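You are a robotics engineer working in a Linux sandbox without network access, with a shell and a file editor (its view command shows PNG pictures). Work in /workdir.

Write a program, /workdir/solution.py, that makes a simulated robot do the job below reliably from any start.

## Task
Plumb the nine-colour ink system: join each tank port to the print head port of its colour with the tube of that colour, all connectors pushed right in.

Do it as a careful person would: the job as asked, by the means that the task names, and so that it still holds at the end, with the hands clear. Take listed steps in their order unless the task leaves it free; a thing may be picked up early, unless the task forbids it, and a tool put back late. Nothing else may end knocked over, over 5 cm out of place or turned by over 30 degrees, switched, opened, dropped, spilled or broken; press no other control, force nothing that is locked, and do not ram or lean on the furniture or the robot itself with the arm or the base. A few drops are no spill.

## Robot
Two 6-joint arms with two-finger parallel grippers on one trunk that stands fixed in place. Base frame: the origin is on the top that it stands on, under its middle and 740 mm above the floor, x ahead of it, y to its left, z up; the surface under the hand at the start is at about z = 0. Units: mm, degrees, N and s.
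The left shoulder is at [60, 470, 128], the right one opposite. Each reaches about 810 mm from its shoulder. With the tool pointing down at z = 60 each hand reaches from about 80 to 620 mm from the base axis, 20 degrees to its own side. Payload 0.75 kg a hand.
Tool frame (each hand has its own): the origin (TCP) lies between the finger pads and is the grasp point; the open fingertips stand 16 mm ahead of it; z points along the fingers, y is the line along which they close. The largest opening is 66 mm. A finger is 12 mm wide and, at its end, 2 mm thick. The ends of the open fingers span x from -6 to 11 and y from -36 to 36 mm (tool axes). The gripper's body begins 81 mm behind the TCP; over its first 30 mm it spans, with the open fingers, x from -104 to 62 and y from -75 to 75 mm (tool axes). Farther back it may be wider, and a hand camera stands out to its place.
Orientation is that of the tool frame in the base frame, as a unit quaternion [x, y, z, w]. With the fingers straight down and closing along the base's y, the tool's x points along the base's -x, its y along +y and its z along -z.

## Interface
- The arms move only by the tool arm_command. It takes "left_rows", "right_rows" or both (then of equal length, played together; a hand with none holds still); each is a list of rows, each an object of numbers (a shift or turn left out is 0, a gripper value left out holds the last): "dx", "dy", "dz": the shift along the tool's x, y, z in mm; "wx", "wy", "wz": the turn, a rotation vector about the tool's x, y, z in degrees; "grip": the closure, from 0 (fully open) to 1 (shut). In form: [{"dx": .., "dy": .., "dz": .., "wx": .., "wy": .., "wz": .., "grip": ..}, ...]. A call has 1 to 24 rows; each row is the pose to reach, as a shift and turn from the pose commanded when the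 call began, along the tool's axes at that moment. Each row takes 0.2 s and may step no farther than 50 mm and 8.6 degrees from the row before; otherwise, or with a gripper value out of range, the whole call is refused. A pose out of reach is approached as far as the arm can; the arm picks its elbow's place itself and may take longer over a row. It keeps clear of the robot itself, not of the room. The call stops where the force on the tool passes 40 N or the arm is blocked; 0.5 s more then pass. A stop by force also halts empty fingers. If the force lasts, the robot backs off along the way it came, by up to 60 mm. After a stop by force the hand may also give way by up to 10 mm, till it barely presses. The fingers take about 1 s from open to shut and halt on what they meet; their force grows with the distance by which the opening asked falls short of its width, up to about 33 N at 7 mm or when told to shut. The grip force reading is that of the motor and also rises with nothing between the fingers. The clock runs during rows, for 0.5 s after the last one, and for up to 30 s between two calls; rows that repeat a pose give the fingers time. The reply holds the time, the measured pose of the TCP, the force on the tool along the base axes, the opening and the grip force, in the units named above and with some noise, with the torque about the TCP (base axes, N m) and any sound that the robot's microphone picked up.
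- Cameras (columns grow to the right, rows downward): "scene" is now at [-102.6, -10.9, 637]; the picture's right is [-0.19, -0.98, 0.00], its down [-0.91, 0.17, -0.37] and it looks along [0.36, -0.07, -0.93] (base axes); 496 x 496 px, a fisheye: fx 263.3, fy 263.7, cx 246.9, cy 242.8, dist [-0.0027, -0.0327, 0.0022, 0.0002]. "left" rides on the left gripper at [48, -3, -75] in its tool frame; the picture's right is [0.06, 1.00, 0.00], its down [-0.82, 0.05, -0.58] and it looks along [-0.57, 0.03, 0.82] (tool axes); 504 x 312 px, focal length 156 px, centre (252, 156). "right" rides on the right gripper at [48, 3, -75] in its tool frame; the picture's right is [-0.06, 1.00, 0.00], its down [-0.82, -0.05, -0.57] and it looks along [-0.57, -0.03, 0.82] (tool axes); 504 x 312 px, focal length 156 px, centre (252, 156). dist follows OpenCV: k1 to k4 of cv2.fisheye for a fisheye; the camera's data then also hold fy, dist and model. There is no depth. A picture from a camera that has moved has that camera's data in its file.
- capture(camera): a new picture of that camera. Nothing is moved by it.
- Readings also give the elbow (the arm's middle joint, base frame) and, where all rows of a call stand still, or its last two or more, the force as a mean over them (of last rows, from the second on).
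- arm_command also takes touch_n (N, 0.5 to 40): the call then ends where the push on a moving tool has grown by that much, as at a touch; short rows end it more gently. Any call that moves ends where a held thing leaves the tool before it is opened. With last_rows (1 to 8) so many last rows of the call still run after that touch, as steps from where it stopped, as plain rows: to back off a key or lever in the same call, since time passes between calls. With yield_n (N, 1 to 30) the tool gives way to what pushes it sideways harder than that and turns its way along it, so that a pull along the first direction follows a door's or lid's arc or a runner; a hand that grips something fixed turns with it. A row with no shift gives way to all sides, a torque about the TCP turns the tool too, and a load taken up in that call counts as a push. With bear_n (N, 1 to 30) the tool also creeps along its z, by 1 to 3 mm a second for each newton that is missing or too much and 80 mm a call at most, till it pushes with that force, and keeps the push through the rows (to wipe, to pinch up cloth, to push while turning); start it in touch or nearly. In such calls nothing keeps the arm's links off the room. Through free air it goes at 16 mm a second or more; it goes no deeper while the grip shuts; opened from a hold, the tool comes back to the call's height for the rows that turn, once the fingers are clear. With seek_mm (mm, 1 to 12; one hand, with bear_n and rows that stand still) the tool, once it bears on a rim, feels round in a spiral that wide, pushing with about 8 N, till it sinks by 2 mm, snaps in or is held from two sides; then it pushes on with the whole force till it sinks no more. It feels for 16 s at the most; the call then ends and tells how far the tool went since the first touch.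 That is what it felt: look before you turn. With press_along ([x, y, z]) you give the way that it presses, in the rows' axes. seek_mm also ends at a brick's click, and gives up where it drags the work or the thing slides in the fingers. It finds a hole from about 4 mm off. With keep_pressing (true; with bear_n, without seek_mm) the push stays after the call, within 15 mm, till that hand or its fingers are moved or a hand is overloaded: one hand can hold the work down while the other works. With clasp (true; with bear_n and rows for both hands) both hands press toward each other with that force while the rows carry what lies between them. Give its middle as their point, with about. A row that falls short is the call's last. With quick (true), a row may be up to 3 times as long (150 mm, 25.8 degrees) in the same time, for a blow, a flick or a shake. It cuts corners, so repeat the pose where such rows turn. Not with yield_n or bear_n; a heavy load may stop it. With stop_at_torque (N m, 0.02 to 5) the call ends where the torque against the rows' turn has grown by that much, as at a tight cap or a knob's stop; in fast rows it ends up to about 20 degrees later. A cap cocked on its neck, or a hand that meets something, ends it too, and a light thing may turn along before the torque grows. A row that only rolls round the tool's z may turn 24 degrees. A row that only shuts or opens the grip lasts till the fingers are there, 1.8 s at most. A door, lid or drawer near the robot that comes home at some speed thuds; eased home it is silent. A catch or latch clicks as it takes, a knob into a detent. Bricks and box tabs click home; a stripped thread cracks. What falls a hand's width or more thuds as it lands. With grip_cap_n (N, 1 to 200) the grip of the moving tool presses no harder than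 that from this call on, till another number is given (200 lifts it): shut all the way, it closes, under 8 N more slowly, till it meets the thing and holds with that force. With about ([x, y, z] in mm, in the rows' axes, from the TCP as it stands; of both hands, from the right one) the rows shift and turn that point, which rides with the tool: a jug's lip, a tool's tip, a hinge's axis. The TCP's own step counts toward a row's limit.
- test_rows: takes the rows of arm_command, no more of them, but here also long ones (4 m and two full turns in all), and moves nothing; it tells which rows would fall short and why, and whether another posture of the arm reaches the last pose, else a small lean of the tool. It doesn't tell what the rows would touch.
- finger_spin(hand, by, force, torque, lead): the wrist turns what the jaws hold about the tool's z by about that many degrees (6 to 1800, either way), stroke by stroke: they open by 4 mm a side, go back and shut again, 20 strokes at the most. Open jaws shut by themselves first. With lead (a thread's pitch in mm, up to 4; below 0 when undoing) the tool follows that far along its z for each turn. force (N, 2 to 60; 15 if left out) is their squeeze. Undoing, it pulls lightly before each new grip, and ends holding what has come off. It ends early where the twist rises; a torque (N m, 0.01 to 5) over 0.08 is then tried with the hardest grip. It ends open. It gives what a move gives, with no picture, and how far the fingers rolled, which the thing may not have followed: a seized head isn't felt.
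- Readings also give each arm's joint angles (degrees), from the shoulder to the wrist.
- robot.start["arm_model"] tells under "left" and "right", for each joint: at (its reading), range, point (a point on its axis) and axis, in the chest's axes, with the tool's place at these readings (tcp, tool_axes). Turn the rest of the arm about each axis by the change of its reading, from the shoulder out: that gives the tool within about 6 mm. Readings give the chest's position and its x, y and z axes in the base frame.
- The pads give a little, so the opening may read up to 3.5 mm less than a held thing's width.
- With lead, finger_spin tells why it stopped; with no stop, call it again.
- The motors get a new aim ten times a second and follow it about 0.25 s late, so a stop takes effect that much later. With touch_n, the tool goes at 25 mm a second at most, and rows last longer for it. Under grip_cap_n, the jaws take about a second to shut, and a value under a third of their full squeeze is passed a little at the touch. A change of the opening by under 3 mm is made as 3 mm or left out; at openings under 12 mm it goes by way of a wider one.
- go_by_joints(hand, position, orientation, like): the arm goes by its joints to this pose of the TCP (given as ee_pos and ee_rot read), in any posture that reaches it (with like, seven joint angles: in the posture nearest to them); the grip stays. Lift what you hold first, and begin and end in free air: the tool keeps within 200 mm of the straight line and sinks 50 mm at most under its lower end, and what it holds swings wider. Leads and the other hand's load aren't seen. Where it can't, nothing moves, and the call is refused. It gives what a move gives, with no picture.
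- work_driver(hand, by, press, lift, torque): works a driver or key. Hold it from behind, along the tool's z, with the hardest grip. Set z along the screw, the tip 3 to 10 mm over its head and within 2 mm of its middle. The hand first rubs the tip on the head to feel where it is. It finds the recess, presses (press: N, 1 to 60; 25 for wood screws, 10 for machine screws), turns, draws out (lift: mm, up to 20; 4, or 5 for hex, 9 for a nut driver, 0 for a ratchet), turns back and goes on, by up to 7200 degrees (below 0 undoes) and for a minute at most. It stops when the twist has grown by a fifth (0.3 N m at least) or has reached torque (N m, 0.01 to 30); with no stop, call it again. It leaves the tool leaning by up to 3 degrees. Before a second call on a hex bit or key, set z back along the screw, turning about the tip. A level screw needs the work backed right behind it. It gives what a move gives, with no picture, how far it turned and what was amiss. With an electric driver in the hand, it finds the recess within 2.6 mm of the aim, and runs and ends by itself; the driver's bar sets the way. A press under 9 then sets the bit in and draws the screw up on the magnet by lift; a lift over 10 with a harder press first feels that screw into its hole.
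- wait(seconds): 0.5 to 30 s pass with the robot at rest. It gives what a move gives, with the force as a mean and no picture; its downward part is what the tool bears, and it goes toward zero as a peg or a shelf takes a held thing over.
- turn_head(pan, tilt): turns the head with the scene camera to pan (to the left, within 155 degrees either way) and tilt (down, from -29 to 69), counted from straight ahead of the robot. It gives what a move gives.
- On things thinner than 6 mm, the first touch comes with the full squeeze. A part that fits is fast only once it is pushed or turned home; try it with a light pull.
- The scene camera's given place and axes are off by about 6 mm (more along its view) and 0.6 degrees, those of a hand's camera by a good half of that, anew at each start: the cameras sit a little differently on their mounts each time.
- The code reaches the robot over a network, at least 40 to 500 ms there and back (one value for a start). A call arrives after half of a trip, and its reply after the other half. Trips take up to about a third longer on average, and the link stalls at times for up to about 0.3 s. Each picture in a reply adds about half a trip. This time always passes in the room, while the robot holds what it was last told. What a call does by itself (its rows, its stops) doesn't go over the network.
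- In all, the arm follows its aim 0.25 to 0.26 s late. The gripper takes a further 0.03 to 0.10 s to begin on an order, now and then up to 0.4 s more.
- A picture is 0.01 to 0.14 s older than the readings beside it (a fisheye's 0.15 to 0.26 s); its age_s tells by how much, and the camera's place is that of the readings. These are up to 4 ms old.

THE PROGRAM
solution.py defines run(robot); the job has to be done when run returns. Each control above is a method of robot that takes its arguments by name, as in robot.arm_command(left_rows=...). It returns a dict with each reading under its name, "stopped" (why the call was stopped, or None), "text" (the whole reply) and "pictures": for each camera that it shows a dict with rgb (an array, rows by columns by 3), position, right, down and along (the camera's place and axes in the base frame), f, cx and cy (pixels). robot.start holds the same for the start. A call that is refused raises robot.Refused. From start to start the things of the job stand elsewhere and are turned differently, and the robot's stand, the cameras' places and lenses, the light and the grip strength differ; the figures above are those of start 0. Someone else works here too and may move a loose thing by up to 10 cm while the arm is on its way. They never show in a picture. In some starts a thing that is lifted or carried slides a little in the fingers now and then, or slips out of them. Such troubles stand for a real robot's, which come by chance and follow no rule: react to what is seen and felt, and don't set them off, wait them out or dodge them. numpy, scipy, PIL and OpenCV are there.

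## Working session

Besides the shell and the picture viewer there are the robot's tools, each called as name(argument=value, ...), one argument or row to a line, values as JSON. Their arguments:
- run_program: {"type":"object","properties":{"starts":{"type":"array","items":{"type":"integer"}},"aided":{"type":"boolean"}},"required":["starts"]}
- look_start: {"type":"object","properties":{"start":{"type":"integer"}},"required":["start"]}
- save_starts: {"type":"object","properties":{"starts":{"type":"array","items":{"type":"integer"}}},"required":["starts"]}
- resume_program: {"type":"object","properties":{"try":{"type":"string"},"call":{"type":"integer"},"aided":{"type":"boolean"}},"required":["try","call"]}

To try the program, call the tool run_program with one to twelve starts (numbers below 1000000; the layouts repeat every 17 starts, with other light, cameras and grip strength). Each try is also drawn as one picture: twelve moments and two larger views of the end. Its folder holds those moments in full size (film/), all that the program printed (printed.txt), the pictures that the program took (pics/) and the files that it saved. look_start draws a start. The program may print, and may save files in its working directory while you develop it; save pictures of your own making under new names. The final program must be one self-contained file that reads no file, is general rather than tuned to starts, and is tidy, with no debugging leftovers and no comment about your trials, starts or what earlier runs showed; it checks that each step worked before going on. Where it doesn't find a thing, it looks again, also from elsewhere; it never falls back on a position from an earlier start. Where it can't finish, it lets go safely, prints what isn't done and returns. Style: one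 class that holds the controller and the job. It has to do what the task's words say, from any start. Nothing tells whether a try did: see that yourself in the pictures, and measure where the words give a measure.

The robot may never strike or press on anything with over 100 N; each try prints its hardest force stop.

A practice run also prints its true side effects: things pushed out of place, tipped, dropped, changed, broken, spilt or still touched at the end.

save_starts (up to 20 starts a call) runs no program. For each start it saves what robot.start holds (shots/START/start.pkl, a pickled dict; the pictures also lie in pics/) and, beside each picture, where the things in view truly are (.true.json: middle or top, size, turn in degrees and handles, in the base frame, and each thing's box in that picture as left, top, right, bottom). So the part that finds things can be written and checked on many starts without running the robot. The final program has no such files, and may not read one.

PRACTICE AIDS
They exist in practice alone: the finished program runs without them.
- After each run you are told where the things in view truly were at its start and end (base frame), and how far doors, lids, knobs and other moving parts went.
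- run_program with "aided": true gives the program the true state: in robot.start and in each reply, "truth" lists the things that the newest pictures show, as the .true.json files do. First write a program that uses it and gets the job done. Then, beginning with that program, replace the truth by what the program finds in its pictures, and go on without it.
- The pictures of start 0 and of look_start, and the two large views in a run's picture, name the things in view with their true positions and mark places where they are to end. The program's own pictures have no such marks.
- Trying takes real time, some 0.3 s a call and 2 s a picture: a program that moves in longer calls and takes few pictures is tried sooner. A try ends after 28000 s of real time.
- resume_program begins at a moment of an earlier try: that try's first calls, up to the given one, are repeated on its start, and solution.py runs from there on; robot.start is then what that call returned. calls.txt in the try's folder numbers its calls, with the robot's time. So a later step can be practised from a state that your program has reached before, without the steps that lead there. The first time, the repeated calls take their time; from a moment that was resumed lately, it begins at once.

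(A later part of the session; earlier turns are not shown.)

```bash
cd /workdir/dev; python3 s.py '025_start29' | cut -c1-600; ls /workdir/runs/025_start29 /workdir/runs/025_start29/film | head -80
```

```text
   pre 22 row [(4.38, '123456780'), (4.85, '012345678'), (4.56, '801234567')]
   pre 47 row [(4.51, '032648571'), (4.98, '103264857'), (4.57, '710326485')]
   pre 57 plan 2.44 0.13
## 025_start29 done 13 clean 10 snap depth 
57 L teal @63(1.40 441 418 88) g[0,-12] st(1.6 0) d0:9.5 d8:6.5 t6.5/7.6 w11.0 <72 stopped in row 15 (left hand): the held thing left the tool; the comma> !72 it slipped out of the fingers! @82(1.41 442 414 78) g[0,-12] st(1.0 -8) d-8:1.6 t1.6/1.6 h(1.1 -0. -1.2) tap1.4 p11:6.2 SNAP19:11.4
105 R teal @111(1.45 446 -156 -89) g[0,18] t1.2/1.3 w12.8 h(0.2 0.1 -0.) nohole tap-1.1 p11:2.7 h(1.1 0.3 0.5) felt-10.0 !138 its connector sits badly in the fingers! @147(1.37 357 -173 -83) t3.5 h(1.2 0.3 -0.5) nohole tap2.6 p11:8.5 h(-0.8 0.1 -0.4) nohole felt10.3 !184 its connector sits badly in the fingers! @193(1.39 344 -135 -105) t0.8 h(6.3 1.1 0.7) nohole felt9.9 !219 its connector sits badly in the fingers! 226:reseat teal 0.0
229 R teal @235(1.29 357 -188 -70) t1.0 h(-1.8 4.2 0.8) nohole felt6.3 !260 its connector sits badly in the fingers! @269(1.24 360 -146 -69) st(1.0 -8) d-8:0.9 t0.9/1.0 h(-0.6 4.1 1.2) nohole felt5.6 !294 its connector sits badly in the fingers! @303(1.26 381 -188 -79) st(1.4 0) t3.3 h(-1. 0.4 0.3) nohole tap1.7 p11:10.9 h(-0.3 0.3 1.) nohole felt10.6 !339 its connector sits badly in the fingers! 346:reseat teal 0.0
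349 R black @355(1.31 383 -266 -82) t0.9 h(1.1 0.1 -0.1) tap1.1 p11:4.5 h(-8. 8.4 1.1) felt-1.0 h(-7.5 7.8 2.7) !391 its connector sits badly in the fingers! @400(1.35 376 -322 -47) t1.0 h(4. 0.3 -0.5) nohole tap2.9 p11:13.4 h(-0.1 0.4 1.4) nohole felt8.5 !436 its connector sits badly in the fingers! @445(1.19 365 -299 -70) t0.8 h(-0.8 3.5 0.9) nohole felt6.6 !470 its connector sits badly in the fingers! 477:reseat black 0.0
535 R grey @541(0.80 395 -205 -88) t1.0 h(-2.5 0.3 1.3) tap0.4 p11:0.5 h(-2.5 0.3 1.4) felt-11.8 !564 its connector sits badly in the fingers! @573(1.51 358 -226 -59) t1.0 h(-1.6 -0. 0.) tap0.6 p11:0.8 h(-1.9 0.1 0.4) felt0.5 h(-1.8 0.1 0.3) tap0.3 p11:0.4 h(-1.9 0.3 1.4) tap0.3 p11:0.5 h(-1.7 0.3 2.) tap0.6 p11:0.9 !635 its pin does not go into the port! @644(0.63 315 -243 -78) t0.8 w12.8 h(-1.1 0.2 0.9) tap0.9 p11:0.9 h(-1.4 0.3 1.2) felt0.6 h(-1.2 0.2 1.) tap0.3 p11:0.4 h(-1.2 0.2 1.) tap0.5 p11:0.5 h(-1.3 0.3 1.4) tap0.4 p11:0.5 !706 its pin does not go into the port! 713:reseat grey 0.0
716 R grey @722(0.32 265 -230 110) 726:shift 50 [264.6 -222. -47.5] [0, 0] -0.4 [320. -260.] 728:tube [264.3 -222.3 -41.5] 0.84 t1.2 w3.2 @740(0.43 310 -263 -83) 744:shift 42 [302.1 -222.9 -60.3] [0, 0] -0.4 [320. -260.] 746:tube [301.2 -223.3 -45.3] 0.79 t1.2 w3.2 @758(0.74 305 -261 91) @761(0.75 305 -267 -86) 765:shift 42 [302. -230.4 -66.1] [0, 0] -0.4 [320. -260.] 767:tube [299.7 -231.4 -51.1] 0.74 t0.8 w3.2 @779(0.33 307 -270 -88) !779 the hand cannot get at its connector! @787(0.31 307 -269 -88) 791:shift 42 [302.6 -228.5 -66.4] [0, 0] -0.4 [280. -300.] 793:tube [301.2 -229.1 -51.4] 0.78
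950 R black @956(0.55 310 -336 -98) 960:shift 66 [299.3 -259.9 -65.5] [0, 0] -0.0 [360. -300.] 962:tube [295.2 -261.7 -50.5] 0.59 t1.0 w13.6 !967 the fingers missed its tube! look(-0.18 490 -113 10) @979(0.52 309 -340 -94) 983:shift 66 [294.4 -264.4 -68.2] [0, 0] -0.3 [340. -280.] 985:tube [291.2 -265.7 -53.2] 0.67 t1.0 w12.8 !990 the fingers missed its tube! @998(0.58 303 -337 -92) 1002:shift 66 [287.9 -268.2 -55.] [0, 0] 0.0 [340. -300.] 1004:tube [288.7 -267.6 -49.] 0.72 t1.0 w12.8 !1009 the fingers missed its tube! 1015:reseat black 0.0
1046 R blue @1053(1.19 149 -98 -95) g[0,-6] t0.9/0.8 h(-0.8 0.2 0.6) tap1.5 p11:4.4 h(-1.2 0.3 4.8) felt0.5 h(-0.6 0.4 5.4) tap1. p11:1.1 h(-0.6 0.4 5.) tap1. p11:1.3 h(-0.7 0.4 5.3) tap1.1 p11:0.9 !1119 its pin does not go into the port! @1128(1.41 273 -183 -66) t1.1 h(1.4 -0. -0.9) nohole tap0.9 p11:1.1 h(1.4 -0. -1.1) felt0.9 h(1.5 -0.1 -1.) tap0.4 p11:0.5 h(1.6 -0.1 -1.4) tap0.6 p11:0.7 h(1.5 -0. -1.2) tap0.2 p11:0.6 !1190 its pin does not go into the port! @1199(1.39 321 -252 -45) t1.2 h(-0.7 -0.1 -1.6) tap0.3 p11:0.4 h(-0.8 -0.1 -1.3) felt0.4 h(-0.6 -0.2 -1.7) tap0.5 p11:0.2 h(-0.7 -0.2 
1271 R blue @1277(1.27 360 -253 -60) st(1.0 -8) d-8:0.8 t0.8/1.9 h(-0.5 0. -0.1) tap0.4 p11:0.3 h(-0.5 0.1 -0.1) felt0.3 h(-0.5 0.1 -0.1) tap0.1 p11:0.3 h(-0.3 0. -0.4) tap0.1 p11:0.4 h(-0.5 0.1 -0.1) tap0.2 p11:0.2 !1340 its pin does not go into the port! @1349(1.38 327 -280 -46) t0.8 h(-3.3 -0.2 -1.1) tap0. p11:0.1 h(-3.2 -0.2 -1.3) felt0.2 h(-3.3 -0.2 -1.1) tap1.2 p11:1.2 h(-4.5 0.1 0.1) tap-0.1 p11:0.2 h(-4.4 0. 0.1) tap0.3 p11:0. !1411 its pin does not go into the port! @1420(1.24 361 -272 -62) st(1.0 -8) d-8:1.0 t1.0/1.4 h(-1.7 -0. -0.1) tap0.3 p11:0.3 h(-1.6 -0. -0.2) felt0.2 h(-1.8 -0.
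1581 R yellow @1587(1.00 155 -210 -103) g[0,-6] st(1.0 -8) d-8:0.7 t0.7/0.7 h(-3.5 0.1 0.4) tap1.7 p11:1.6 h(-3.6 0.1 0.4) felt1.4 h(-3.2 0. -0.1) tap0.7 p11:0.9 h(-3.3 0. -0.1) tap0.6 p11:0.8 h(-3.3 0.1 0.1) tap0.5 p11:0.7 !1651 its pin does not go into the port! @1660(1.45 320 -268 -79) st(1.0 -8) d-8:1.0 t1.0/1.2 h(-5.2 -0.1 -1.) felt0.7 h(-5. -0.2 -1.1) tap0.6 p11:0.7 h(-5. -0.1 -1.4) felt0.6 h(-4.9 -0.2 -1.5) tap0.3 p11:0.4 h(-4.9 -0.2 -1.5) tap0.4 p11:0.6 h(-5. -0.2 -1.4) tap0.2 <1735 heard: pop> p11:0.4 !1737 its pin does not go into the port! 1745:reseat red 0.0
1748 R red @1754(1.35 476 -152 -3) d0:12.4 d-8:12.7 t12.7/11.1 w0.0 !1761 its connector is not in the fingers! @1769(1.35 472 -156 -8) t0.7 h(-0.2 0.1 -0.9) tap3.6 p11:11.5 h(-3.5 4.1 1.2) felt8.6 !1805 its connector sits badly in the fingers! @1814(1.32 404 -229 -66) t0.9 h(-1.9 0. -8.7) nohole felt11.8 !1839 its connector sits badly in the fingers! 1846:reseat red 0.0
1849 R yellow @1855(1.36 358 -248 -70) st(1.0 -8) d-8:0.8 t0.8/1.2 h(-3. -0. -0.3) tap0.7 p11:0.7 h(-3.5 -0.1 -1.2) felt0.3 h(-3.4 -0.1 -1.4) tap0.2 p11:0.4 h(-3.4 -0.2 -1.3) tap0.2 p11:0.4 h(-3.4 -0.1 -1.3) tap0.3 p11:0.3 !1918 its pin does not go into the port! @1927(1.06 321 -290 -80) st(1.6 -8) d-8:1.1 t1.1/1.2 h(-2. -0.1 -1.7) tap0.9 p11:0.9 h(-2.2 -0.1 -1.5) felt0.9 h(-1.9 -0.2 -1.8) tap0.4 p11:0.6 h(-2. -0.2 -2.) tap0.3 p11:0.5 h(-1.9 -0.2 -2.1) tap0.2 p11:0.5 !1990 its pin does not go into the port! @1999(1.20 360 -276 -69) st(1.0 -8) d-8:0.8 t0.8/1.3 h(-6.7 -0.1 -0.5) felt0.4 h(-6.5 -
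2061 L grey 2065:covered 2069:shift 154 [379.6 50.8 91.9] [180, 0] 3.0 [300. 260.] 2071:tube [365.6 50.4 88.9] 0.21 !2071 its tube is not where it was! look(0.51 434 201 22) look(0.35 509 548 4) look(0.36 379 549 5) look(0.37 93 373 -146) 2085:covered 2089:shift 154 [379.4 50.2 91.1] [180, 0] 3.1 [300. 240.] 2091:tube [365.4 49.9 91.1] 0.21 !2091 its tube is not where it was! 2097:covered 2101:shift 154 [379.3 49.9 91.6] [180, 0] 3.0 [300. 260.] 2103:tube [365.3 49.5 76.6] 0.22 !2103 its tube is not where it was! 2109:reseat grey 0.0
2112 R orange @2118(1.33 175 -203 -107) g[0,-6] st(1.0 -8) d-8:0.6 t0.6/0.3 h(-5.3 0.3 1.1) felt1.1 h(-4.9 0.2 0.4) tap0.8 p11:0.8 h(-5. 0.2 0.6) felt0.7 h(-4.8 0.2 0.1) !2167 its connector sits badly in the fingers! @2176(1.05 320 -272 -69) t0.9 h(-6.7 -0. -0.4) nohole felt0.5 h(-6.7 -0. -0.5) !2200 its connector sits badly in the fingers! @2209(1.19 364 -304 -57) st(1.0 -8) d-8:0.7 t0.7/1.3 h(-6.6 -0.1 -0.8) felt0.4 h(-6.5 -0.1 -0.9) !2234 its connector sits badly in the fingers! <2235 stopped in row 17 (right hand): the force on the tool passed its limit> 2243:reseat orange 0.0
2246 R orange 2250:covered 2254:shift 58 [273.2 -252.6 -78.4] [0, 0] 0.3 [340. -300.] 2256:tube [272.2 -252.8 -78.4] 0.71 t0.9 w3.2 @2268(1.27 342 -313 -61) st(1.8 -8) d-8:0.7 t0.7/0.9 w12.8 h(2.4 1.2 2.8) tap1.8 p11:4.2 h(-1. 4.3 1.2) felt1.0 h(2.8 0.8 3.3) tap1.6 p11:3.8 h(3.1 0.4 4.) tap2.8 p11:4. h(3.1 0.4 4.5) tap1.2 p11:3.9 p27:11.2 !2334 its pin does not go into the port! @2343(1.35 341 -314 -58) st(1.5 8) d8:0.7 t0.7/1.2 h(3.9 0. -2.9) tap0.1 p11:0.9 h(4. -0. -3.1) felt1.0 h(4.2 0. -3.5) tap1.9 p11:5.8 SNAP19:11.4
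2424 R green 2428:covered 2434:shift 50 [334.9 -18.1 -113.8] [180, 0] 2.9 [260. -80.] 2436:tube [334.5 -17.9 -113.8] 0.53 t0.7 w5.2 <2442 heard: pop> @2448(1.33 229 -100 -100) t0.8 h(2.6 0.5 5.3) nohole felt1.5 h(3.3 0.4 3.5) tap1.6 p11:5.9 SNAP19:12.1 2489:reseat green 11.9 p11:6.9 2500:reseat pink 12.5 p11:6.8 2511:reseat orange 11.9 p11:8. 2522:reseat green 12.5 p11:8.1 2533:reseat orange 0.0
2536 L orange look(None) look(None) look(None) look(0.55 402 174 54) look(0.46 380 144 75) look(None) look(None) look(None) look(None) 2560:covered look(0.51 402 175 55) look(None) look(None) look(None) look(0.55 402 173 53) look(0.46 380 141 74) look(None) look(None) look(None) look(None) 2584:shift 42 [379.7 140.4 65.3] [0, 0] 2.4 [300. 220.] 2586:tube [379.2 140.6 65.3] 0.73 d0:4.7 t4.7/7.3 w3.2 <2592 heard: pop> @2598(1.30 274 231 99) t1.9 h(4.6 0.3 -0.1) tap1.5 p11:7.8 SNAP19:11.5 2624:reseat orange 12.2 p11:7.2 2635:reseat green 12.2 p11:7.9 2646:reseat yellow 0.0
2649 L yellow @2655(1.27 419 183 -45) g[0,12] t1.0/1.1 h(0.3 -0.1 -5.5) felt3.4 h(0.7 -0. -8.9) tap0.3 p11:1.3 h(0.8 -0.1 -2.9) felt1.1 h(1.2 -0. -4.2) tap1.2 SNAP11:10.8
2714 L grey look(0.43 420 138 65) look(0.56 525 579 -96) look(0.34 209 550 -79) look(0.37 253 548 -113) look(0.42 453 208 -10) look(-0.09 367 159 -54) look(0.30 150 431 -98) look(0.37 494 609 63) look(0.37 427 228 171) look(0.35 346 193 -99) look(-0.14 369 125 16) @2744(None) look(0.54 526 582 -97) look(0.35 384 548 5) look(0.40 92 373 -147) look(-0.04 426 141 58) look(-0.06 367 151 93) look(0.31 149 429 53) look(0.42 492 610 62) look(0.26 345 163 -86) look(0.42 349 203 86) look(-0.30 368 145 94) @2772(None) look(0.44 526 590 -96) look(0.34 207 551 -82) look(0.35 252 548 3) look(0.49 453 208 -
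3131 L black look(0.29 346 156 -95) look(0.32 488 301 -8) look(0.40 383 544 5) look(0.36 247 544 3) look(0.24 347 153 -90) look(0.18 139 408 44) look(0.37 439 547 3) look(0.28 443 545 0) look(0.25 222 546 2) @3157(0.89 344 213 98) st(1.9 0) t3.4 h(-2.1 0.1 -11.7) felt6.3 !3182 its connector sits badly in the fingers! look(0.14 471 226 137) look(0.55 492 298 -13) look(0.35 382 544 4) @3198(1.37 136 214 176) g[8,0] t2.6/2.6 h(0.1 0.4 12.) felt1.9 h(1.2 0.7 8.) nohole tap1.4 p11:5.2 h(-2.9 0.4 1.9) nohole felt-6.7 !3243 its connector sits badly in the fingers! look(0.48 473 180 -159) look(0.31 34
3275 L black !3275 a pose is out of reach! !3277 a pose is out of reach! !3279 a pose is out of reach!
3283 R yellow look(None) look(None) look(None) look(None) look(None) look(-0.55 367 -13 -65) look(None) look(None) look(None) look(None) 3307:covered !3331 the hand cannot get at its connector! 3337:covered !3361 the hand cannot get at its connector! 3367:covered !3391 the hand cannot get at its connector! 3397:reseat yellow 0.0
3400 R blue 3404:covered 3412:shift 50 [408.9 -66.1 -78.7] [0, 0] -0.4 [260. -80.] 3414:tube [408.9 -66.1 -75.7] 0.78 t0.7 w2.9 @3427(1.29 200 -79 -140) g[24,-24] t1.0/1.4 w12.8 h(1.5 -0.1 -3.2) nohole tap0.2 p11:5.4 SNAP19:10.5
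3450 R teal look(0.36 300 -32 97) look(None) @3464(1.32 379 -145 -32) st(1.0 8) d8:0.6 t0.6/1.0 h(-2. -0.1 -5.6) nohole felt1.2 h(0.6 0.1 0.2) nohole tap1.2 p11:16.7 h(-0.7 0.3 3.7) nohole felt7.3 !3513 its connector sits badly in the fingers! 3524:covered look(None) 3540:shift 42 [339.5 -145.2 -74.9] [0, 0] 2.2 [260. -140.] 3542:tube [338. -145.6 -71.9] 0.62 t0.9 w4.9 <3548 heard: pop> @3554(1.27 232 -154 -103) t0.8 w9.6 !3559 its connector is not in the fingers! 3566:reseat green 12.2 p11:6.9 3577:reseat blue 12.2 p11:7.6 3588:reseat pink 12.2 p11:7.4 3599:reseat orange 0.0
3634 R black look(0.16 329 -152 -4) look(0.31 491 -145 7) 3642:covered look(0.44 246 -63 -157) look(-0.03 378 -73 124) look(0.52 250 -41 15) look(-0.28 359 -37 58) @3659(0.94 253 -66 153) st(1.0 8) d8:9.7 d14:9.0 t9.0/7.9 w0.0 !3667 its connector is not in the fingers! 3674:covered look(0.45 244 -65 -160) look(0.12 491 -145 7) look(0.52 253 -63 27) look(0.21 251 -62 30) look(0.16 344 98 93) 3688:shift 90 [300.6 -0.9 -109.4] [180, 0] 1.3 [280. -260.] 3690:tube [300.6 -0.9 -124.4] 0.93 t4.4 w3.5 @3703(1.25 253 -95 -161) g[-24,0] st(1.0 -8) d-8:5.3 d-14:0.9 t0.9/0.9 h(8.9 0.3 0.7) nohole felt4.3 
3826 R grey 3830:covered 3834:shift 74 [231.7 -181.9 57.8] [0, 0] 0.3 [360. -220.] 3836:tube [232.1 -182.2 69.8] 0.31 t0.7 w2.9 @3849(0.28 329 -216 114) 3853:shift 74 [286.3 -175.8 -11.1] [0, 0] 0.3 [360. -240.] 3855:tube [286.2 -176.3 -5.1] 0.28 !3855 its tube is not where it was! @3863(0.28 313 -198 124) 3867:shift 74 [285.8 -175.9 -11.] [0, 0] 0.2 [340. -280.] 3869:tube [285.9 -175.4 -5.] 0.21 !3869 its tube is not where it was! @3877(-0.25 314 -190 119) 3881:shift 82 [278. -174.8 -5.9] [0, 0] 0.3 [320. -280.] 3883:tube [277.8 -176.3 9.1] 0.43 t0.9 w2.3 @3895(0.68 330 -240 116) @3898(0.67 3
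3943 R teal @3949(1.32 313 -176 -78) t0.8 h(-2.3 5.8 1.1) nohole felt6.6 !3974 its connector sits badly in the fingers! @3983(1.33 243 -162 -91) t0.8 w12.8 h(8.8 0.2 -1.1) felt10.7 !4008 its connector sits badly in the fingers! @4017(1.33 294 -176 -76) t1.0 h(1.9 0.5 7.2) nohole felt7.4 !4042 its connector sits badly in the fingers! 4049:reseat teal 0.0
4052 R yellow 4056:covered @4065(1.30 398 99 -26) g[0,24] t1.0/1.0 w12.8 h(-0.7 -0.1 -1.3) tap0.9 p11:2.2 h(0. 0.4 1.3) felt0.8 h(-0. 0.2 0.3) tap0.4 p11:0.6 h(-0.3 0.4 2.5) tap0.9 p11:3.7 p27:5.3 h(-1.5 0.2 1.2) tap0.3 p11:0.2 !4132 its pin does not go into the port! @4141(1.38 319 -212 -75) t0.8 w12.8 h(0.3 0.2 0.7) tap0.5 p11:0.9 h(0.4 0.2 0.6) felt0.8 h(0.6 0.2 0.2) tap0.8 p11:0.7 h(0.1 0.1 -0.) tap1.5 p11:3.1 h(-0.1 0.3 5.3) nohole tap-0. p11:0.2 !4203 its pin does not go into the port! 4210:covered 4214:shift 42 [273.1 -184.5 -87.3] [0, 0] -0.4 [320. -200.] 4216:tube [271.1 -184.6 -93.3]
4251 R black @4257(0.98 371 -316 -117) t0.9 h(-0.2 0.3 1.3) tap0.3 p11:0.7 h(-0.1 0.3 1.3) felt0.6 h(-0. 0.3 1.1) tap0.8 p11:1.6 h(-0. 0.3 1.2) tap1.2 p11:2.1 h(-0.1 0.4 1.5) tap0.2 p11:0.5 !4319 its pin does not go into the port! @4328(0.33 339 -303 -56) 4334:shift 42 [331.3 -272.9 -58.7] [0, 0] -0.1 [300. -300.] 4336:tube [329.6 -273.9 -64.7] 0.62 t1.0 w0.3 !4341 the fingers missed its tube! @4349(0.16 320 -275 118) 4355:shift 42 [332.9 -277.5 -65.8] [0, 0] -0.0 [300. -300.] 4357:tube [330.1 -278.7 -68.8] 0.68 t0.7 w0.3 !4362 the fingers missed its tube! 4368:reseat black 0.0
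4371 R grey look(0.34 331 -248 -43) 4379:covered look(0.58 332 -249 -41) look(0.31 330 -250 -32) 4387:shift 50 [291.8 -222.6 -5.5] [0, 0] -0.1 [300. -280.] 4389:tube [291.8 -223.6 6.5] 0.16 !4389 its tube is not where it was! look(0.57 331 -248 -41) look(0.29 331 -250 -30) @4401(1.29 331 -248 -41) t0.8 w12.8 h(-9.6 10.1 1.8) felt-6.9 !4417 its connector sits badly in the fingers! @4426(0.63 301 -337 -68) t1.0 w12.8 h(-4.2 -0. 0.1) tap0.4 p11:0.7 h(-4.3 -0. 0.1) felt0.6 h(-4.2 -0.1 -0.1) tap0.4 p11:0.5 h(-4.2 -0. -0.) tap0.2 p11:0.5 h(-4.6 0. 0.2) tap-0.3 p11:-0.2 !4488 its pin does not go into
4498 L grey !4498 a pose is out of reach! !4500 a pose is out of reach! !4502 a pose is out of reach!
4506 L grey !4506 a pose is out of reach! !4508 a pose is out of reach! !4510 a pose is out of reach!
4514 L black !4514 a pose is out of reach! !4516 a pose is out of reach! !4518 a pose is out of reach!
4522 L black !4522 a pose is out of reach! !4524 a pose is out of reach! !4526 a pose is out of reach!
/workdir/runs/025_start29:
calls.txt
film
film.png
notes.txt
pics
printed.txt
rec.pkl
solution.py
state.pkl
state1018.pkl
state1046.pkl
state105.pkl
state1271.pkl
state1493.pkl
state1522.pkl
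state1552.pkl
state1581.pkl
state1748.pkl
state1849.pkl
state2034.pkl
state2061.pkl
state2112.pkl
state2246.pkl
state229.pkl
state2390.pkl
state2424.pkl
state2536.pkl
state2649.pkl
state2714.pkl
state3131.pkl
state3275.pkl
state3283.pkl
state3400.pkl
state3450.pkl
state349.pkl
state3602.pkl
state3634.pkl
state3826.pkl
state3913.pkl
state3943.pkl
state4052.pkl
state4251.pkl
state4371.pkl
state4498.pkl
state4506.pkl
state4514.pkl
state4522.pkl
state480.pkl
state507.pkl
state535.pkl
state57.pkl
state716.pkl
state950.pkl
views.pkl

/workdir/runs/025_start29/film:
00_0s.png
01_100s.png
02_260s.png
03_696s.png
04_1059s.png
05_1610s.png
06_2314s.png
07_2846s.png
08_3499s.png
09_4529s.png
10_5567s.png
11_6677s.png
```

```bash
cd /workdir/dev; cat src/30_panel.py; sed -n 1,200p /workdir/runs/025_start29/notes.txt | grep -v '^#' | grep -E 'sight|^>' | cut -c1-260
```

```text
    # ---------------------------------------------------------------- panels and calibration

    def look(self, arm=None):
        """A new picture from an arm's camera, or from the head."""
        name = arm.name if arm else 'scene'
        reply = self.robot.capture(camera=name)
        self.listen(arm or self.left, reply)
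        picture = reply['pictures'][name]
        given = (np.array(picture['position']),
                 np.array([picture['right'], picture['down'], picture['along']]).T)
        if arm:
            axes = given[1] @ arm.given_mount[1].T
            arm.q = self.solve(arm, (given[0] - axes @ arm.given_mount[0], axes), arm.q, self.chain)[0]
        return SimpleNamespace(
            image=picture['rgb'].astype(np.float32), arm=arm, q=arm and arm.q, width=arm and arm.width,
            pose=self.camera(arm, arm.q) if arm else given, fisheye=picture.get('dist'),
            focus=np.array([picture['f'], picture.get('fy', picture['f'])], np.float32),
            centre=np.array([picture['cx'], picture['cy']], np.float32))

    def find_panels(self, view):
        """Finds the tanks' and the print head's row of ports, and the order of their colours."""
        xs, ys = np.arange(150, 750, 2.), np.arange(-550, 700, 2.)
        x, y = np.meshgrid(xs, ys, indexing='ij')
        level = lambda z: sample(view.image, project(view, np.dstack([x, y, 0 * x + z])))
        balance = TABLE / np.median(level(0)[:150, 175:500].reshape(-1, 3), 0)
        like = lambda image, colour, spread: np.exp(
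            -((chroma(image) - chroma(np.array(colour))) ** 2).sum(-1) / spread ** 2)
        floor, foot, ports, roof = (level(z) * balance for z in (0, 19, 43, 66))
        floor, roof = np.roll(floor, 4, 0), np.roll(roof, -5, 0)
        shade = np.clip(1.5 * (1 - roof.mean(-1) / (foot.mean(-1) + .05)), 0, 1)
        frame = like(foot, (1, 1, 1), .05) + like(floor, TABLE, .03) + shade * like(roof, (1, 1, 1), .08)
        pale = np.log(cv2.blur(ports, (1, 9)).min(-1) + .05)
        ports = cv2.blur(ports, (7, 9))
        tone = ports.mean(-1) / (cv2.blur(foot, (5, 3)).mean(-1) + .02)
        inks = np.dstack([like(ports, RGB[0], .1) * np.exp(-((tone - .25) / .25) ** 2),
                          like(ports, RGB[1], .035) * np.exp(-((tone - .8) / .3) ** 2),
                          *(like(ports, colour, .15) for colour in RGB[2:])]).astype(np.float32)
        unclaimed, panels = np.ones(x.shape), []
        inner = lambda image, by: image[40 + by[0]:by[0] - 40, 90 + by[1]:by[1] - 90]
        for pitch in (38, 30):
            found = []
            for yaw in range(-24, 25, 2):
                steps = np.outer(4.5 - np.arange(19) / 2, yawed(yaw)[:2, 1]) * pitch / 2
                steps = np.rint(steps).astype(int)
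                score = np.max([inner(inks, step) for step in steps[1::2]], 0).sum(-1)
                for before, step, after in zip(steps[::2], steps[1::2], steps[2::2]):
                    gaps = np.minimum(inner(pale, before), inner(pale, after)) - inner(pale, step)
                    score = score + inner(frame, step) / 2 + 2 * np.clip(gaps, -.3, .3)
                score *= inner(unclaimed, (0, 0))
                i, j = np.unravel_index(score.argmax(), score.shape)
                found.append((score[i, j], xs[i + 40], ys[j + 90], yaw))
            score, *place, yaw = max(found)
            unclaimed[np.hypot(x - place[0], y - place[1]) < 250] = 0
            spots = np.array([[[0, (4 - i) * pitch + u, 43 + v] for u in (-5, 0, 5) for v in (-6, 0, 6)]
                              for i in range(9)]) @ yawed(yaw).T + [*place, 0]
            seen = sample(view.image, project(view, spots)).mean(1) * balance
            tones = np.log(seen.mean(1) / seen.mean())[:, None] - np.log(RGB.mean(1) / RGB.mean())
            cost = ((chroma(seen)[:, None] - chroma(RGB)) ** 2).sum(-1) + .01 * tones ** 2
            panels.append(SimpleNamespace(pitch=pitch, guess=np.array([*place, yaw]),
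                                          score=score, order=linear_sum_assignment(cost)[1].tolist()))
        return panels

    @staticmethod
    def panel_pose(arm, errors=None):
        """Middle of the foot of the arm's panel; its x points into the ports."""
        x, y, yaw = arm.panel.guess + (arm.errors if errors is None else errors)[17:20]
        return np.array([x, y, 0]), yawed(yaw)

    def port(self, arm, ink):
        place, axes = self.panel_pose(arm)
        across = (4 - arm.panel.order.index(ink)) * arm.panel.pitch
        return place + axes @ [0, across, PORT_HEIGHT], axes

    def camera_at_panel(self, arm, q, errors=None):
        (place, axes), (origin, frame) = self.camera(arm, q, errors), self.panel_pose(arm, errors)
        return frame.T @ (place - origin), frame.T @ axes

    @staticmethod
    def patch_edges(panel, slots):
        """For places in a panel's row: points on the edges of the colour patch, and their normals."""
        points = np.r_[grid([0], [-13, 13], np.linspace(30, 61, 6)),
                       grid([0], np.linspace(-9.5, 9.5, 4), [27, 64.2])]
        normals = np.r_[grid([0], [-1, 1], [0] * 6), grid([0], [0] * 4, [-1, 1])]
        points = points + np.outer(4 - slots, [0, panel.pitch, 0])[:, None]
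        return np.float32(np.broadcast_arrays(points, normals))

    @staticmethod
    def in_picture(view, points, pose, margin):
        """Whether points lie before the camera and at most margin pixels outside its picture."""
        half = np.array(view.image.shape[1::-1]) / 2
        inside = (np.abs(project(view, points, pose) - half) < half + margin).all(-1)
        return inside & ((points - pose[0]) @ pose[1][:, 2] > 30)

    def fit_panel(self, view, spread):
        """Camera pose in the panel's frame from the patch edges, searched within spread."""
        place, axes = start = self.camera_at_panel(view.arm, view.q)
        pivot = place + 100 * axes[:, 2]
        points, normals = self.patch_edges(view.arm.panel, np.arange(9)).reshape(2, -1, 3)
        contrast = np.repeat(CONTRAST[view.arm.panel.order], len(points) // 9, 0).astype(np.float32)
        keep = self.in_picture(view, points, start, 40) & (np.linalg.norm(points - place, axis=1) < 330)
        points, normals, contrast = points[keep], normals[keep], contrast[keep]
        if len(points) < 20:
            return None

        def shifted(change):
            spin = Rotation.from_rotvec(np.radians(change[..., 3:])).as_matrix()
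            return spin @ (place - pivot) + pivot + change[..., :3], spin @ axes

        logs = np.log(cv2.GaussianBlur(view.image, (0, 0), .7) + 6)
        change, scatter = np.zeros(6), np.diag(spread ** 2)
        for depth in (5, 5, 4, 4, 3, 3, 2.5, 2, 2, 1.5, 1.5):
            trials = self.random.multivariate_normal(change, scatter, 600)
            places, frames = shifted(trials)
            poses = places[:, None].astype(np.float32), frames.astype(np.float32)
            outer, inner = (sample(logs, project(view, points + offset * normals, poses))
                            for offset in (min(depth, 2), -depth))
            score = np.exp(-mismatch(outer - inner, contrast)).sum(1) - ((trials / spread) ** 2).sum(1) / 2
            best = trials[np.argsort(-score)[:30]]
            change, scatter = best.mean(0), np.cov(best.T) * 1.4 + .03 * np.eye(6)
        across = np.linspace(-2, 2, 17)[:, None]
        for _ in range(4):
            pose = shifted(change)
            cuts = sample(view.image, project(view, points[:, None] + across * normals[:, None], pose))
            inner, outer = cuts[:, :3].mean(1), cuts[:, -3:].mean(1)
            rise = (outer - inner) / (((outer - inner) ** 2).sum(-1, keepdims=True) + 1e-6)
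            offset = 2.125 - ((cuts - inner[:, None]) * rise[:, None]).sum((1, 2)) / 4
            pixels = project(view, points, pose)
            good = ((mismatch(np.log((outer + 6) / (inner + 6)), contrast) < 1.3) & (np.abs(offset) < 1.3)
                    & self.in_picture(view, points, pose, -4))
            if good.sum() < 12:
                return None
            seen = project(view, points + offset[:, None] * normals, pose)[good]
            along = (project(view, points + np.cross(normals, [1, 0, 0]), pose) - pixels)[good]
            normal = along[:, ::-1] * [1, -1] / np.linalg.norm(along, axis=1, keepdims=True)
            gaps = lambda trial: ((project(view, points[good], shifted(trial)) - seen) * normal).sum(1)
            gap = gaps(change)
            slopes = np.array([gaps(change + nudge) - gap for nudge in .01 * np.eye(6)]) / .01
            weighted = slopes / (1 + (gap / .5) ** 2) / .4 ** 2
            information = weighted @ slopes.T
            change = change - np.linalg.solve(information + np.diag(spread ** -2),
                                              weighted @ gap + change / spread ** 2)
        doubt = np.linalg.inv(information + 1e-4 * np.eye(6)) + np.diag([.3] * 3 + [.1] * 3) ** 2
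        return SimpleNamespace(q=view.q, pose=shifted(change), pivot=pivot + change[:3], change=change,
                               weight=np.linalg.cholesky(np.linalg.inv(doubt)).T, support=good.sum())

    def sight_panel(self, view, label, spread, tries=1):
        """Adds a view of the panel to the arm's calibration, in place of one of the same label."""
        arm = view.arm
        fits = [self.fit_panel(view, np.repeat(spread, 3).astype(float)) for _ in range(tries)]
        fit = max(filter(None, fits), key=lambda fit: fit.support, default=None)
        if fit is None or fit.support < 25:
            return False
        arm.sightings[label] = fit

        def misfit(errors):
            terms = [errors / ARM_SPREAD]
            for seen in arm.sightings.values():
                place, axes = self.camera_at_panel(arm, seen.q, errors)
                spin = axes @ seen.pose[1].T
                shift = place + spin @ (seen.pivot - seen.pose[0]) - seen.pivot
                term = seen.weight @ np.r_[shift, np.degrees(turn_of(spin))]
                terms.append(term / (1 + term @ term / 100) ** .25)
            return np.concatenate(terms)

        arm.errors = least_squares(misfit, arm.errors, x_scale=ARM_SPREAD, method='lm', max_nfev=90).x
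        view.pose = self.camera(arm, view.q)
        return True

    def fit_fingertips(self, arm, views):
        """Corrects the camera's place on the hand by the outline of the open fingertips."""
        bright = np.sort([view.image.mean(-1) for view in views], 0)[-2]
        bright = np.log(cv2.GaussianBlur(bright, (0, 0), .8) + 10)
        points, normals = [], []
        for start, end in zip(FINGERTIP, FINGERTIP[1:]):
            normal = (end - start)[::-1] * [1, -1] / np.linalg.norm(end - start)
            for side in (-1, 1):
                points += [[*((start + (end - start) * t) * [1, side]), 16] for t in np.linspace(.1, .9, 8)]
                normals += [[*(normal * [1, side]), 0]] * 8
        place, axes = arm.mount
        for span in (9, 4, 1.5, .6):
            steps = np.linspace(-span, span, 15)
            places = place + np.stack(np.meshgrid(steps, steps, steps), -1).reshape(-1, 1, 3)
            depth = max(.7, span / 4) * np.array(normals)
            outer, inner = (sample(bright, project(views[0], points + side * depth, (places, axes)))
                            for side in (1, -1))
            place = places[(outer - inner).sum((1, 2)).argmax(), 0]
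        arm.mount = place, axes

    def confirm_row(self, arm, views):
        """Reads the ports' colours afresh from close by, also for a row that lies one port farther
        to either side. Takes the best reading, and tells whether it is the one that was assumed."""
        panel, fits, weights = arm.panel, 0, 1
        points, normals = self.patch_edges(panel, np.arange(-1, 10))
        for view in views:
            pose = self.camera_at_panel(arm, view.q)
            logs = np.log(cv2.GaussianBlur(view.image, (0, 0), .7) + 6)
            outer, inner = (project(view, points + offset * normals, pose) for offset in (2, -2.5))
            weight = self.in_picture(view, points, pose, -4) * ((outer - inner) ** 2).sum(-1)
            step = sample(logs, outer) - sample(logs, inner)
            fits += (np.exp(-mismatch(step[:, :, None], CONTRAST) / 2) * weight[..., None]).sum(1)
            weights += weight.sum(1, keepdims=True)
        readings = []
        for shift in (-1, 0, 1):
            row = (fits / weights)[1 - shift:10 - shift]
            slots, inks = linear_sum_assignment(-row)
            readings.append((row[slots, inks].sum(), shift, inks.tolist()))
        self.note('row', [(round(float(r[0]), 2), ''.join(map(str, r[2]))) for r in readings])
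        _, shift, order = max(readings)
        confirmed, panel.order = shift == 0 and order == panel.order, order
        panel.guess[:2] += shift * panel.pitch * self.panel_pose(arm)[1][:2, 1]
        return confirmed

    def calibrate(self, arm):
        """Learns the arm's errors from views of its panel in different postures."""
        side, end = arm.side, 4 * arm.panel.pitch
        self.anchor(arm, (self.tool(arm)[0], posture(0, 0)))
        arm.neutral = arm.q
        for _ in range(3):
            views, arm.errors, arm.sightings = [], np.zeros(len(ARM_SPREAD)), {}
            arm.mount = arm.given_mount
            for back, across, height, yaw, tilt, lean in (
                    (170, -40, 130, 0, 22, 0), (110, -70, 90, 0, 20, 0), (90, 0, 80, 0, 20, 20),
                    (100, -20, 80, -35, 20, 10), (90, -30, 80, 40, 20, 0), (110, -50, 75, 80, 20, 10),
                    (65, -end, 65, 0, 22, 0), (65, end, 65, 0, 22, 20), (130, 40, 110, 0, 5, 10)):
                origin, frame = self.panel_pose(arm)
                self.move(arm, (origin + frame @ [-back, -side * across, height],
                                frame @ posture(side * yaw, tilt, -side * lean)), grip=66)
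                views.append(self.look(arm))
                spread, tries = ((3, 1.5), 1) if arm.sightings else ((10, 3.5), 4)
                self.sight_panel(views[-1], len(views), spread, tries)
                if len(views) == 6 and len(arm.sightings) < 4:
                    raise Setback('the panel is not where it seemed')
            if self.confirm_row(arm, views):
                self.fit_fingertips(arm, views)
                self.sight_panel(views[-1], len(views), (3, 1.5))
                return
        raise Setback('the colours of the ports cannot be read')

    sight 98 [6.1 8.9 1.3 0.4 1.  0.2] [-0.1 -0.  -0.1  0.2  1.   0.1  0.   0.  -0.  -0.  -0.   0.  -0.  -0.2  0.1 -0.2  0.6 -7.2 -5.8  0.3]
    sight 88 [-0.2  4.2  1.3 -0.6  0.4 -0.9] [ -0.3   0.    0.2   0.6   0.4  -1.4   0.    0.1   0.   -0.    0.2   0.1   0.   -0.4   0.2  -0.6   1.8  -7.6 -11.1  -0.5]
    sight 108 [ 0.5  1.6 -0.2 -0.3  0.3 -0.2] [ -0.3   0.2   0.1   0.8   0.3  -1.5  -0.2   0.1   0.2   0.    0.4   0.   -0.   -1.    1.2  -2.3   1.8  -7.8 -11.4  -0.3]
    sight 69 [ 1.  -1.2 -0.  -0.3 -0.2  0.1] [ -0.3   0.1   0.2   1.2   0.4  -1.8  -0.2   0.1   0.2  -0.1   0.3  -0.3  -0.1  -1.3   2.3  -2.3   1.7  -8.4 -10.4  -0.4]
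    sight 110 [-0.8 -0.1  0.7 -0.1  0.2 -0.1] [-0.2  0.3  0.3  1.1  0.4 -1.7 -0.   0.1  0.3  0.1  0.3 -0.2 -0.1 -1.4  3.1 -2.1  2.5 -8.3 -9.6 -0.3]
    sight 62 [ 0.4 -0.3  0.3  0.   0.2  0.1] [-0.2  0.2  0.4  1.2  0.4 -1.7 -0.1  0.2  0.2  0.1  0.3 -0.2 -0.1 -1.2  3.  -2.2  2.5 -8.6 -9.6 -0.2]
    sight 48 [ 0.2 -0.1 -0.5  0.2 -0.4 -0.1] [-0.2  0.2  0.4  1.2  0.4 -1.7 -0.   0.2  0.2  0.1  0.3 -0.2 -0.1 -1.2  2.9 -2.3  1.8 -8.6 -9.5 -0.2]
    sight 52 [ 0.4 -0.3  0.4 -0.3  0.1 -0.1] [-0.2  0.2  0.4  1.1  0.5 -1.7  0.   0.2  0.3  0.4  0.3 -0.2 -0.1 -1.1  3.  -2.   1.8 -8.5 -9.4 -0.3]
    sight 110 [ 0.4  0.3 -0.4 -0.  -0.1  0.1] [-0.2  0.1  0.4  1.1  0.4 -1.7  0.   0.1  0.3  0.3  0.3 -0.2 -0.1 -1.3  3.1 -2.2  1.5 -8.5 -9.3 -0.3]
> 22 row [(4.38, '123456780'), (4.85, '012345678'), (4.56, '801234567')]
    sight 113 [-0.2 -2.8 -0.3 -0.1 -0.1 -0.1] [-0.2  0.1  0.4  1.1  0.4 -1.6 -0.   0.2  0.3  0.4  0.3 -0.2  0.  -1.   0.1 -1.7  1.3 -8.6 -9.3 -0.2]
    sight 96 [ 1.   0.3  1.8 -0.9  0.5 -1.7] [-0.1 -0.1 -0.  -0.1  1.3  0.4  0.   0.   0.  -0.   0.1  0.   0.  -0.1  0.  -0.2  0.5 -1.9 -2.8  0.7]
    sight 91 [ 0.4 -0.3  0.4  0.2  0.1 -0.2] [-0.1  0.  -0.2  0.3  1.2 -0.  -0.   0.   0.   0.   0.1 -0.1  0.  -0.2 -0.  -0.4  0.9 -2.2 -1.   1.1]
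    sight 110 [-1.4 -1.5  0.9  0.1  0.9  0.7] [-0.1  0.2 -0.1 -0.1  1.1  1.  -0.   0.1 -0.  -0.3 -0.1  0.3 -0.1 -0.7  1.9 -2.4  1.2 -2.  -0.2  0.2]
    sight 121 [ 1.9 -3.2  0.   0.4 -0.1  0.3] [-0.1  0.3 -0.3  0.1  1.2  0.8  0.   0.1 -0.  -0.3 -0.   0.1 -0.   4.2  0.8 -3.7  1.  -6.6 -0.8  0. ]
    sight 116 [-0.5 -0.4  0.1 -0.4 -0.   0.4] [-0.   0.3  0.1  0.2  1.1  1.   0.   0.  -0.2 -0.  -0.1 -0.2  0.   4.1  0.4 -3.8  2.8 -7.4 -2.2 -0.2]
    sight 59 [-0.1  0.   0.1  0.   0.2  0.3] [-0.1  0.2  0.2  0.2  1.   0.8 -0.   0.  -0.1 -0.1 -0.1 -0.2  0.   4.3  0.2 -3.6  2.9 -7.7 -2.5 -0.1]
    sight 78 [-0.3 -0.4 -0.9  0.1 -0.1  0.2] [-0.1  0.1  0.4  0.2  1.   0.7  0.   0.2 -0.1 -0.1 -0.1 -0.2  0.   4.4  0.1 -3.2  2.4 -7.7 -2.7  0. ]
    sight 62 [ 0.1 -0.2  0.4 -0.   0.1  0.2] [-0.1  0.   0.5  0.2  1.   0.6  0.   0.2 -0.1 -0.1 -0.1 -0.2  0.   4.4  0.1 -3.2  2.1 -7.9 -2.8  0.1]
    sight 135 [ 0.6 -0.1  0.3 -0.   0.3 -0. ] [-0.1 -0.   0.5  0.2  1.   0.6 -0.   0.1 -0.1 -0.1 -0.1 -0.1  0.   4.2  0.  -3.5  2.  -8.  -3.   0.1]
> 47 row [(4.51, '032648571'), (4.98, '103264857'), (4.57, '710326485')]
    sight 135 [ 5.9  1.  -2.4  0.   0.3  0. ] [-0.1 -0.   0.4  0.2  1.1  0.6 -0.   0.1 -0.   0.  -0.1 -0.1 -0.  -1.   0.7 -0.5  1.3 -8.1 -2.9  0.1]
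> 57 plan 2.44 0.13
> 57 ===== left teal t 88.1
> 61 found 200 1.48 440 418 90
> 61 grasp [0, -18]
> 63 found 30 1.40 441 418 88
> 63 grasp [0, -12]
> 63 steps [1.6 0.  2.6 8. ]
> 66 down 0 9.5
> 68 down 8 6.5
> 70 closed table 6.5 7.6 11.0 22.1
> 72 TEXT stopped in row 15 (left hand): the held thing left the tool; the commanded pose is now the measured one
> 72 SETBACK it slipped out of the fingers
> 80 found 200 1.45 442 414 79
> 80 grasp [0, -12]
> 82 found 30 1.41 442 414 78
> 82 grasp [0, -12]
> 82 steps [ 1.  -8.   3.5  0. ]
> 86 down -8 1.6
> 88 closed table 1.6 1.6 12.5 21.3
    sight 58 [-0.2 -0.8 -0.5 -0.1 -0.2 -0.1] [-0.2  0.1  0.5  1.   0.4 -1.5  0.   0.2  0.3  0.4  0.3 -0.2  0.  -1.1 -0.  -1.9  0.9 -8.5 -9.2 -0.2]
> 93 held [ 1.1 -0.3 -0.  -1.2 -0.5] [143 126]
> 93 hole [0.2 0.2] 0.49
> 95 before [-4.  -1.4  0.3]
> 96 before [-2.   0.3  0.5]
> 97 tap [ 1.4  0.1 -1.2] [-6.9  2.4 -0.3]
> 98 push 6 [ 3.5 -0.  -0.5] [-10.5   2.3   1.2] False
> 99 push 11 [ 6.2  0.1 -0.4] [-14.3   1.7   0.4] False
> 100 push 15 [ 7.8  0.  -0.6] [-19.6   1.4   0.8] False
```

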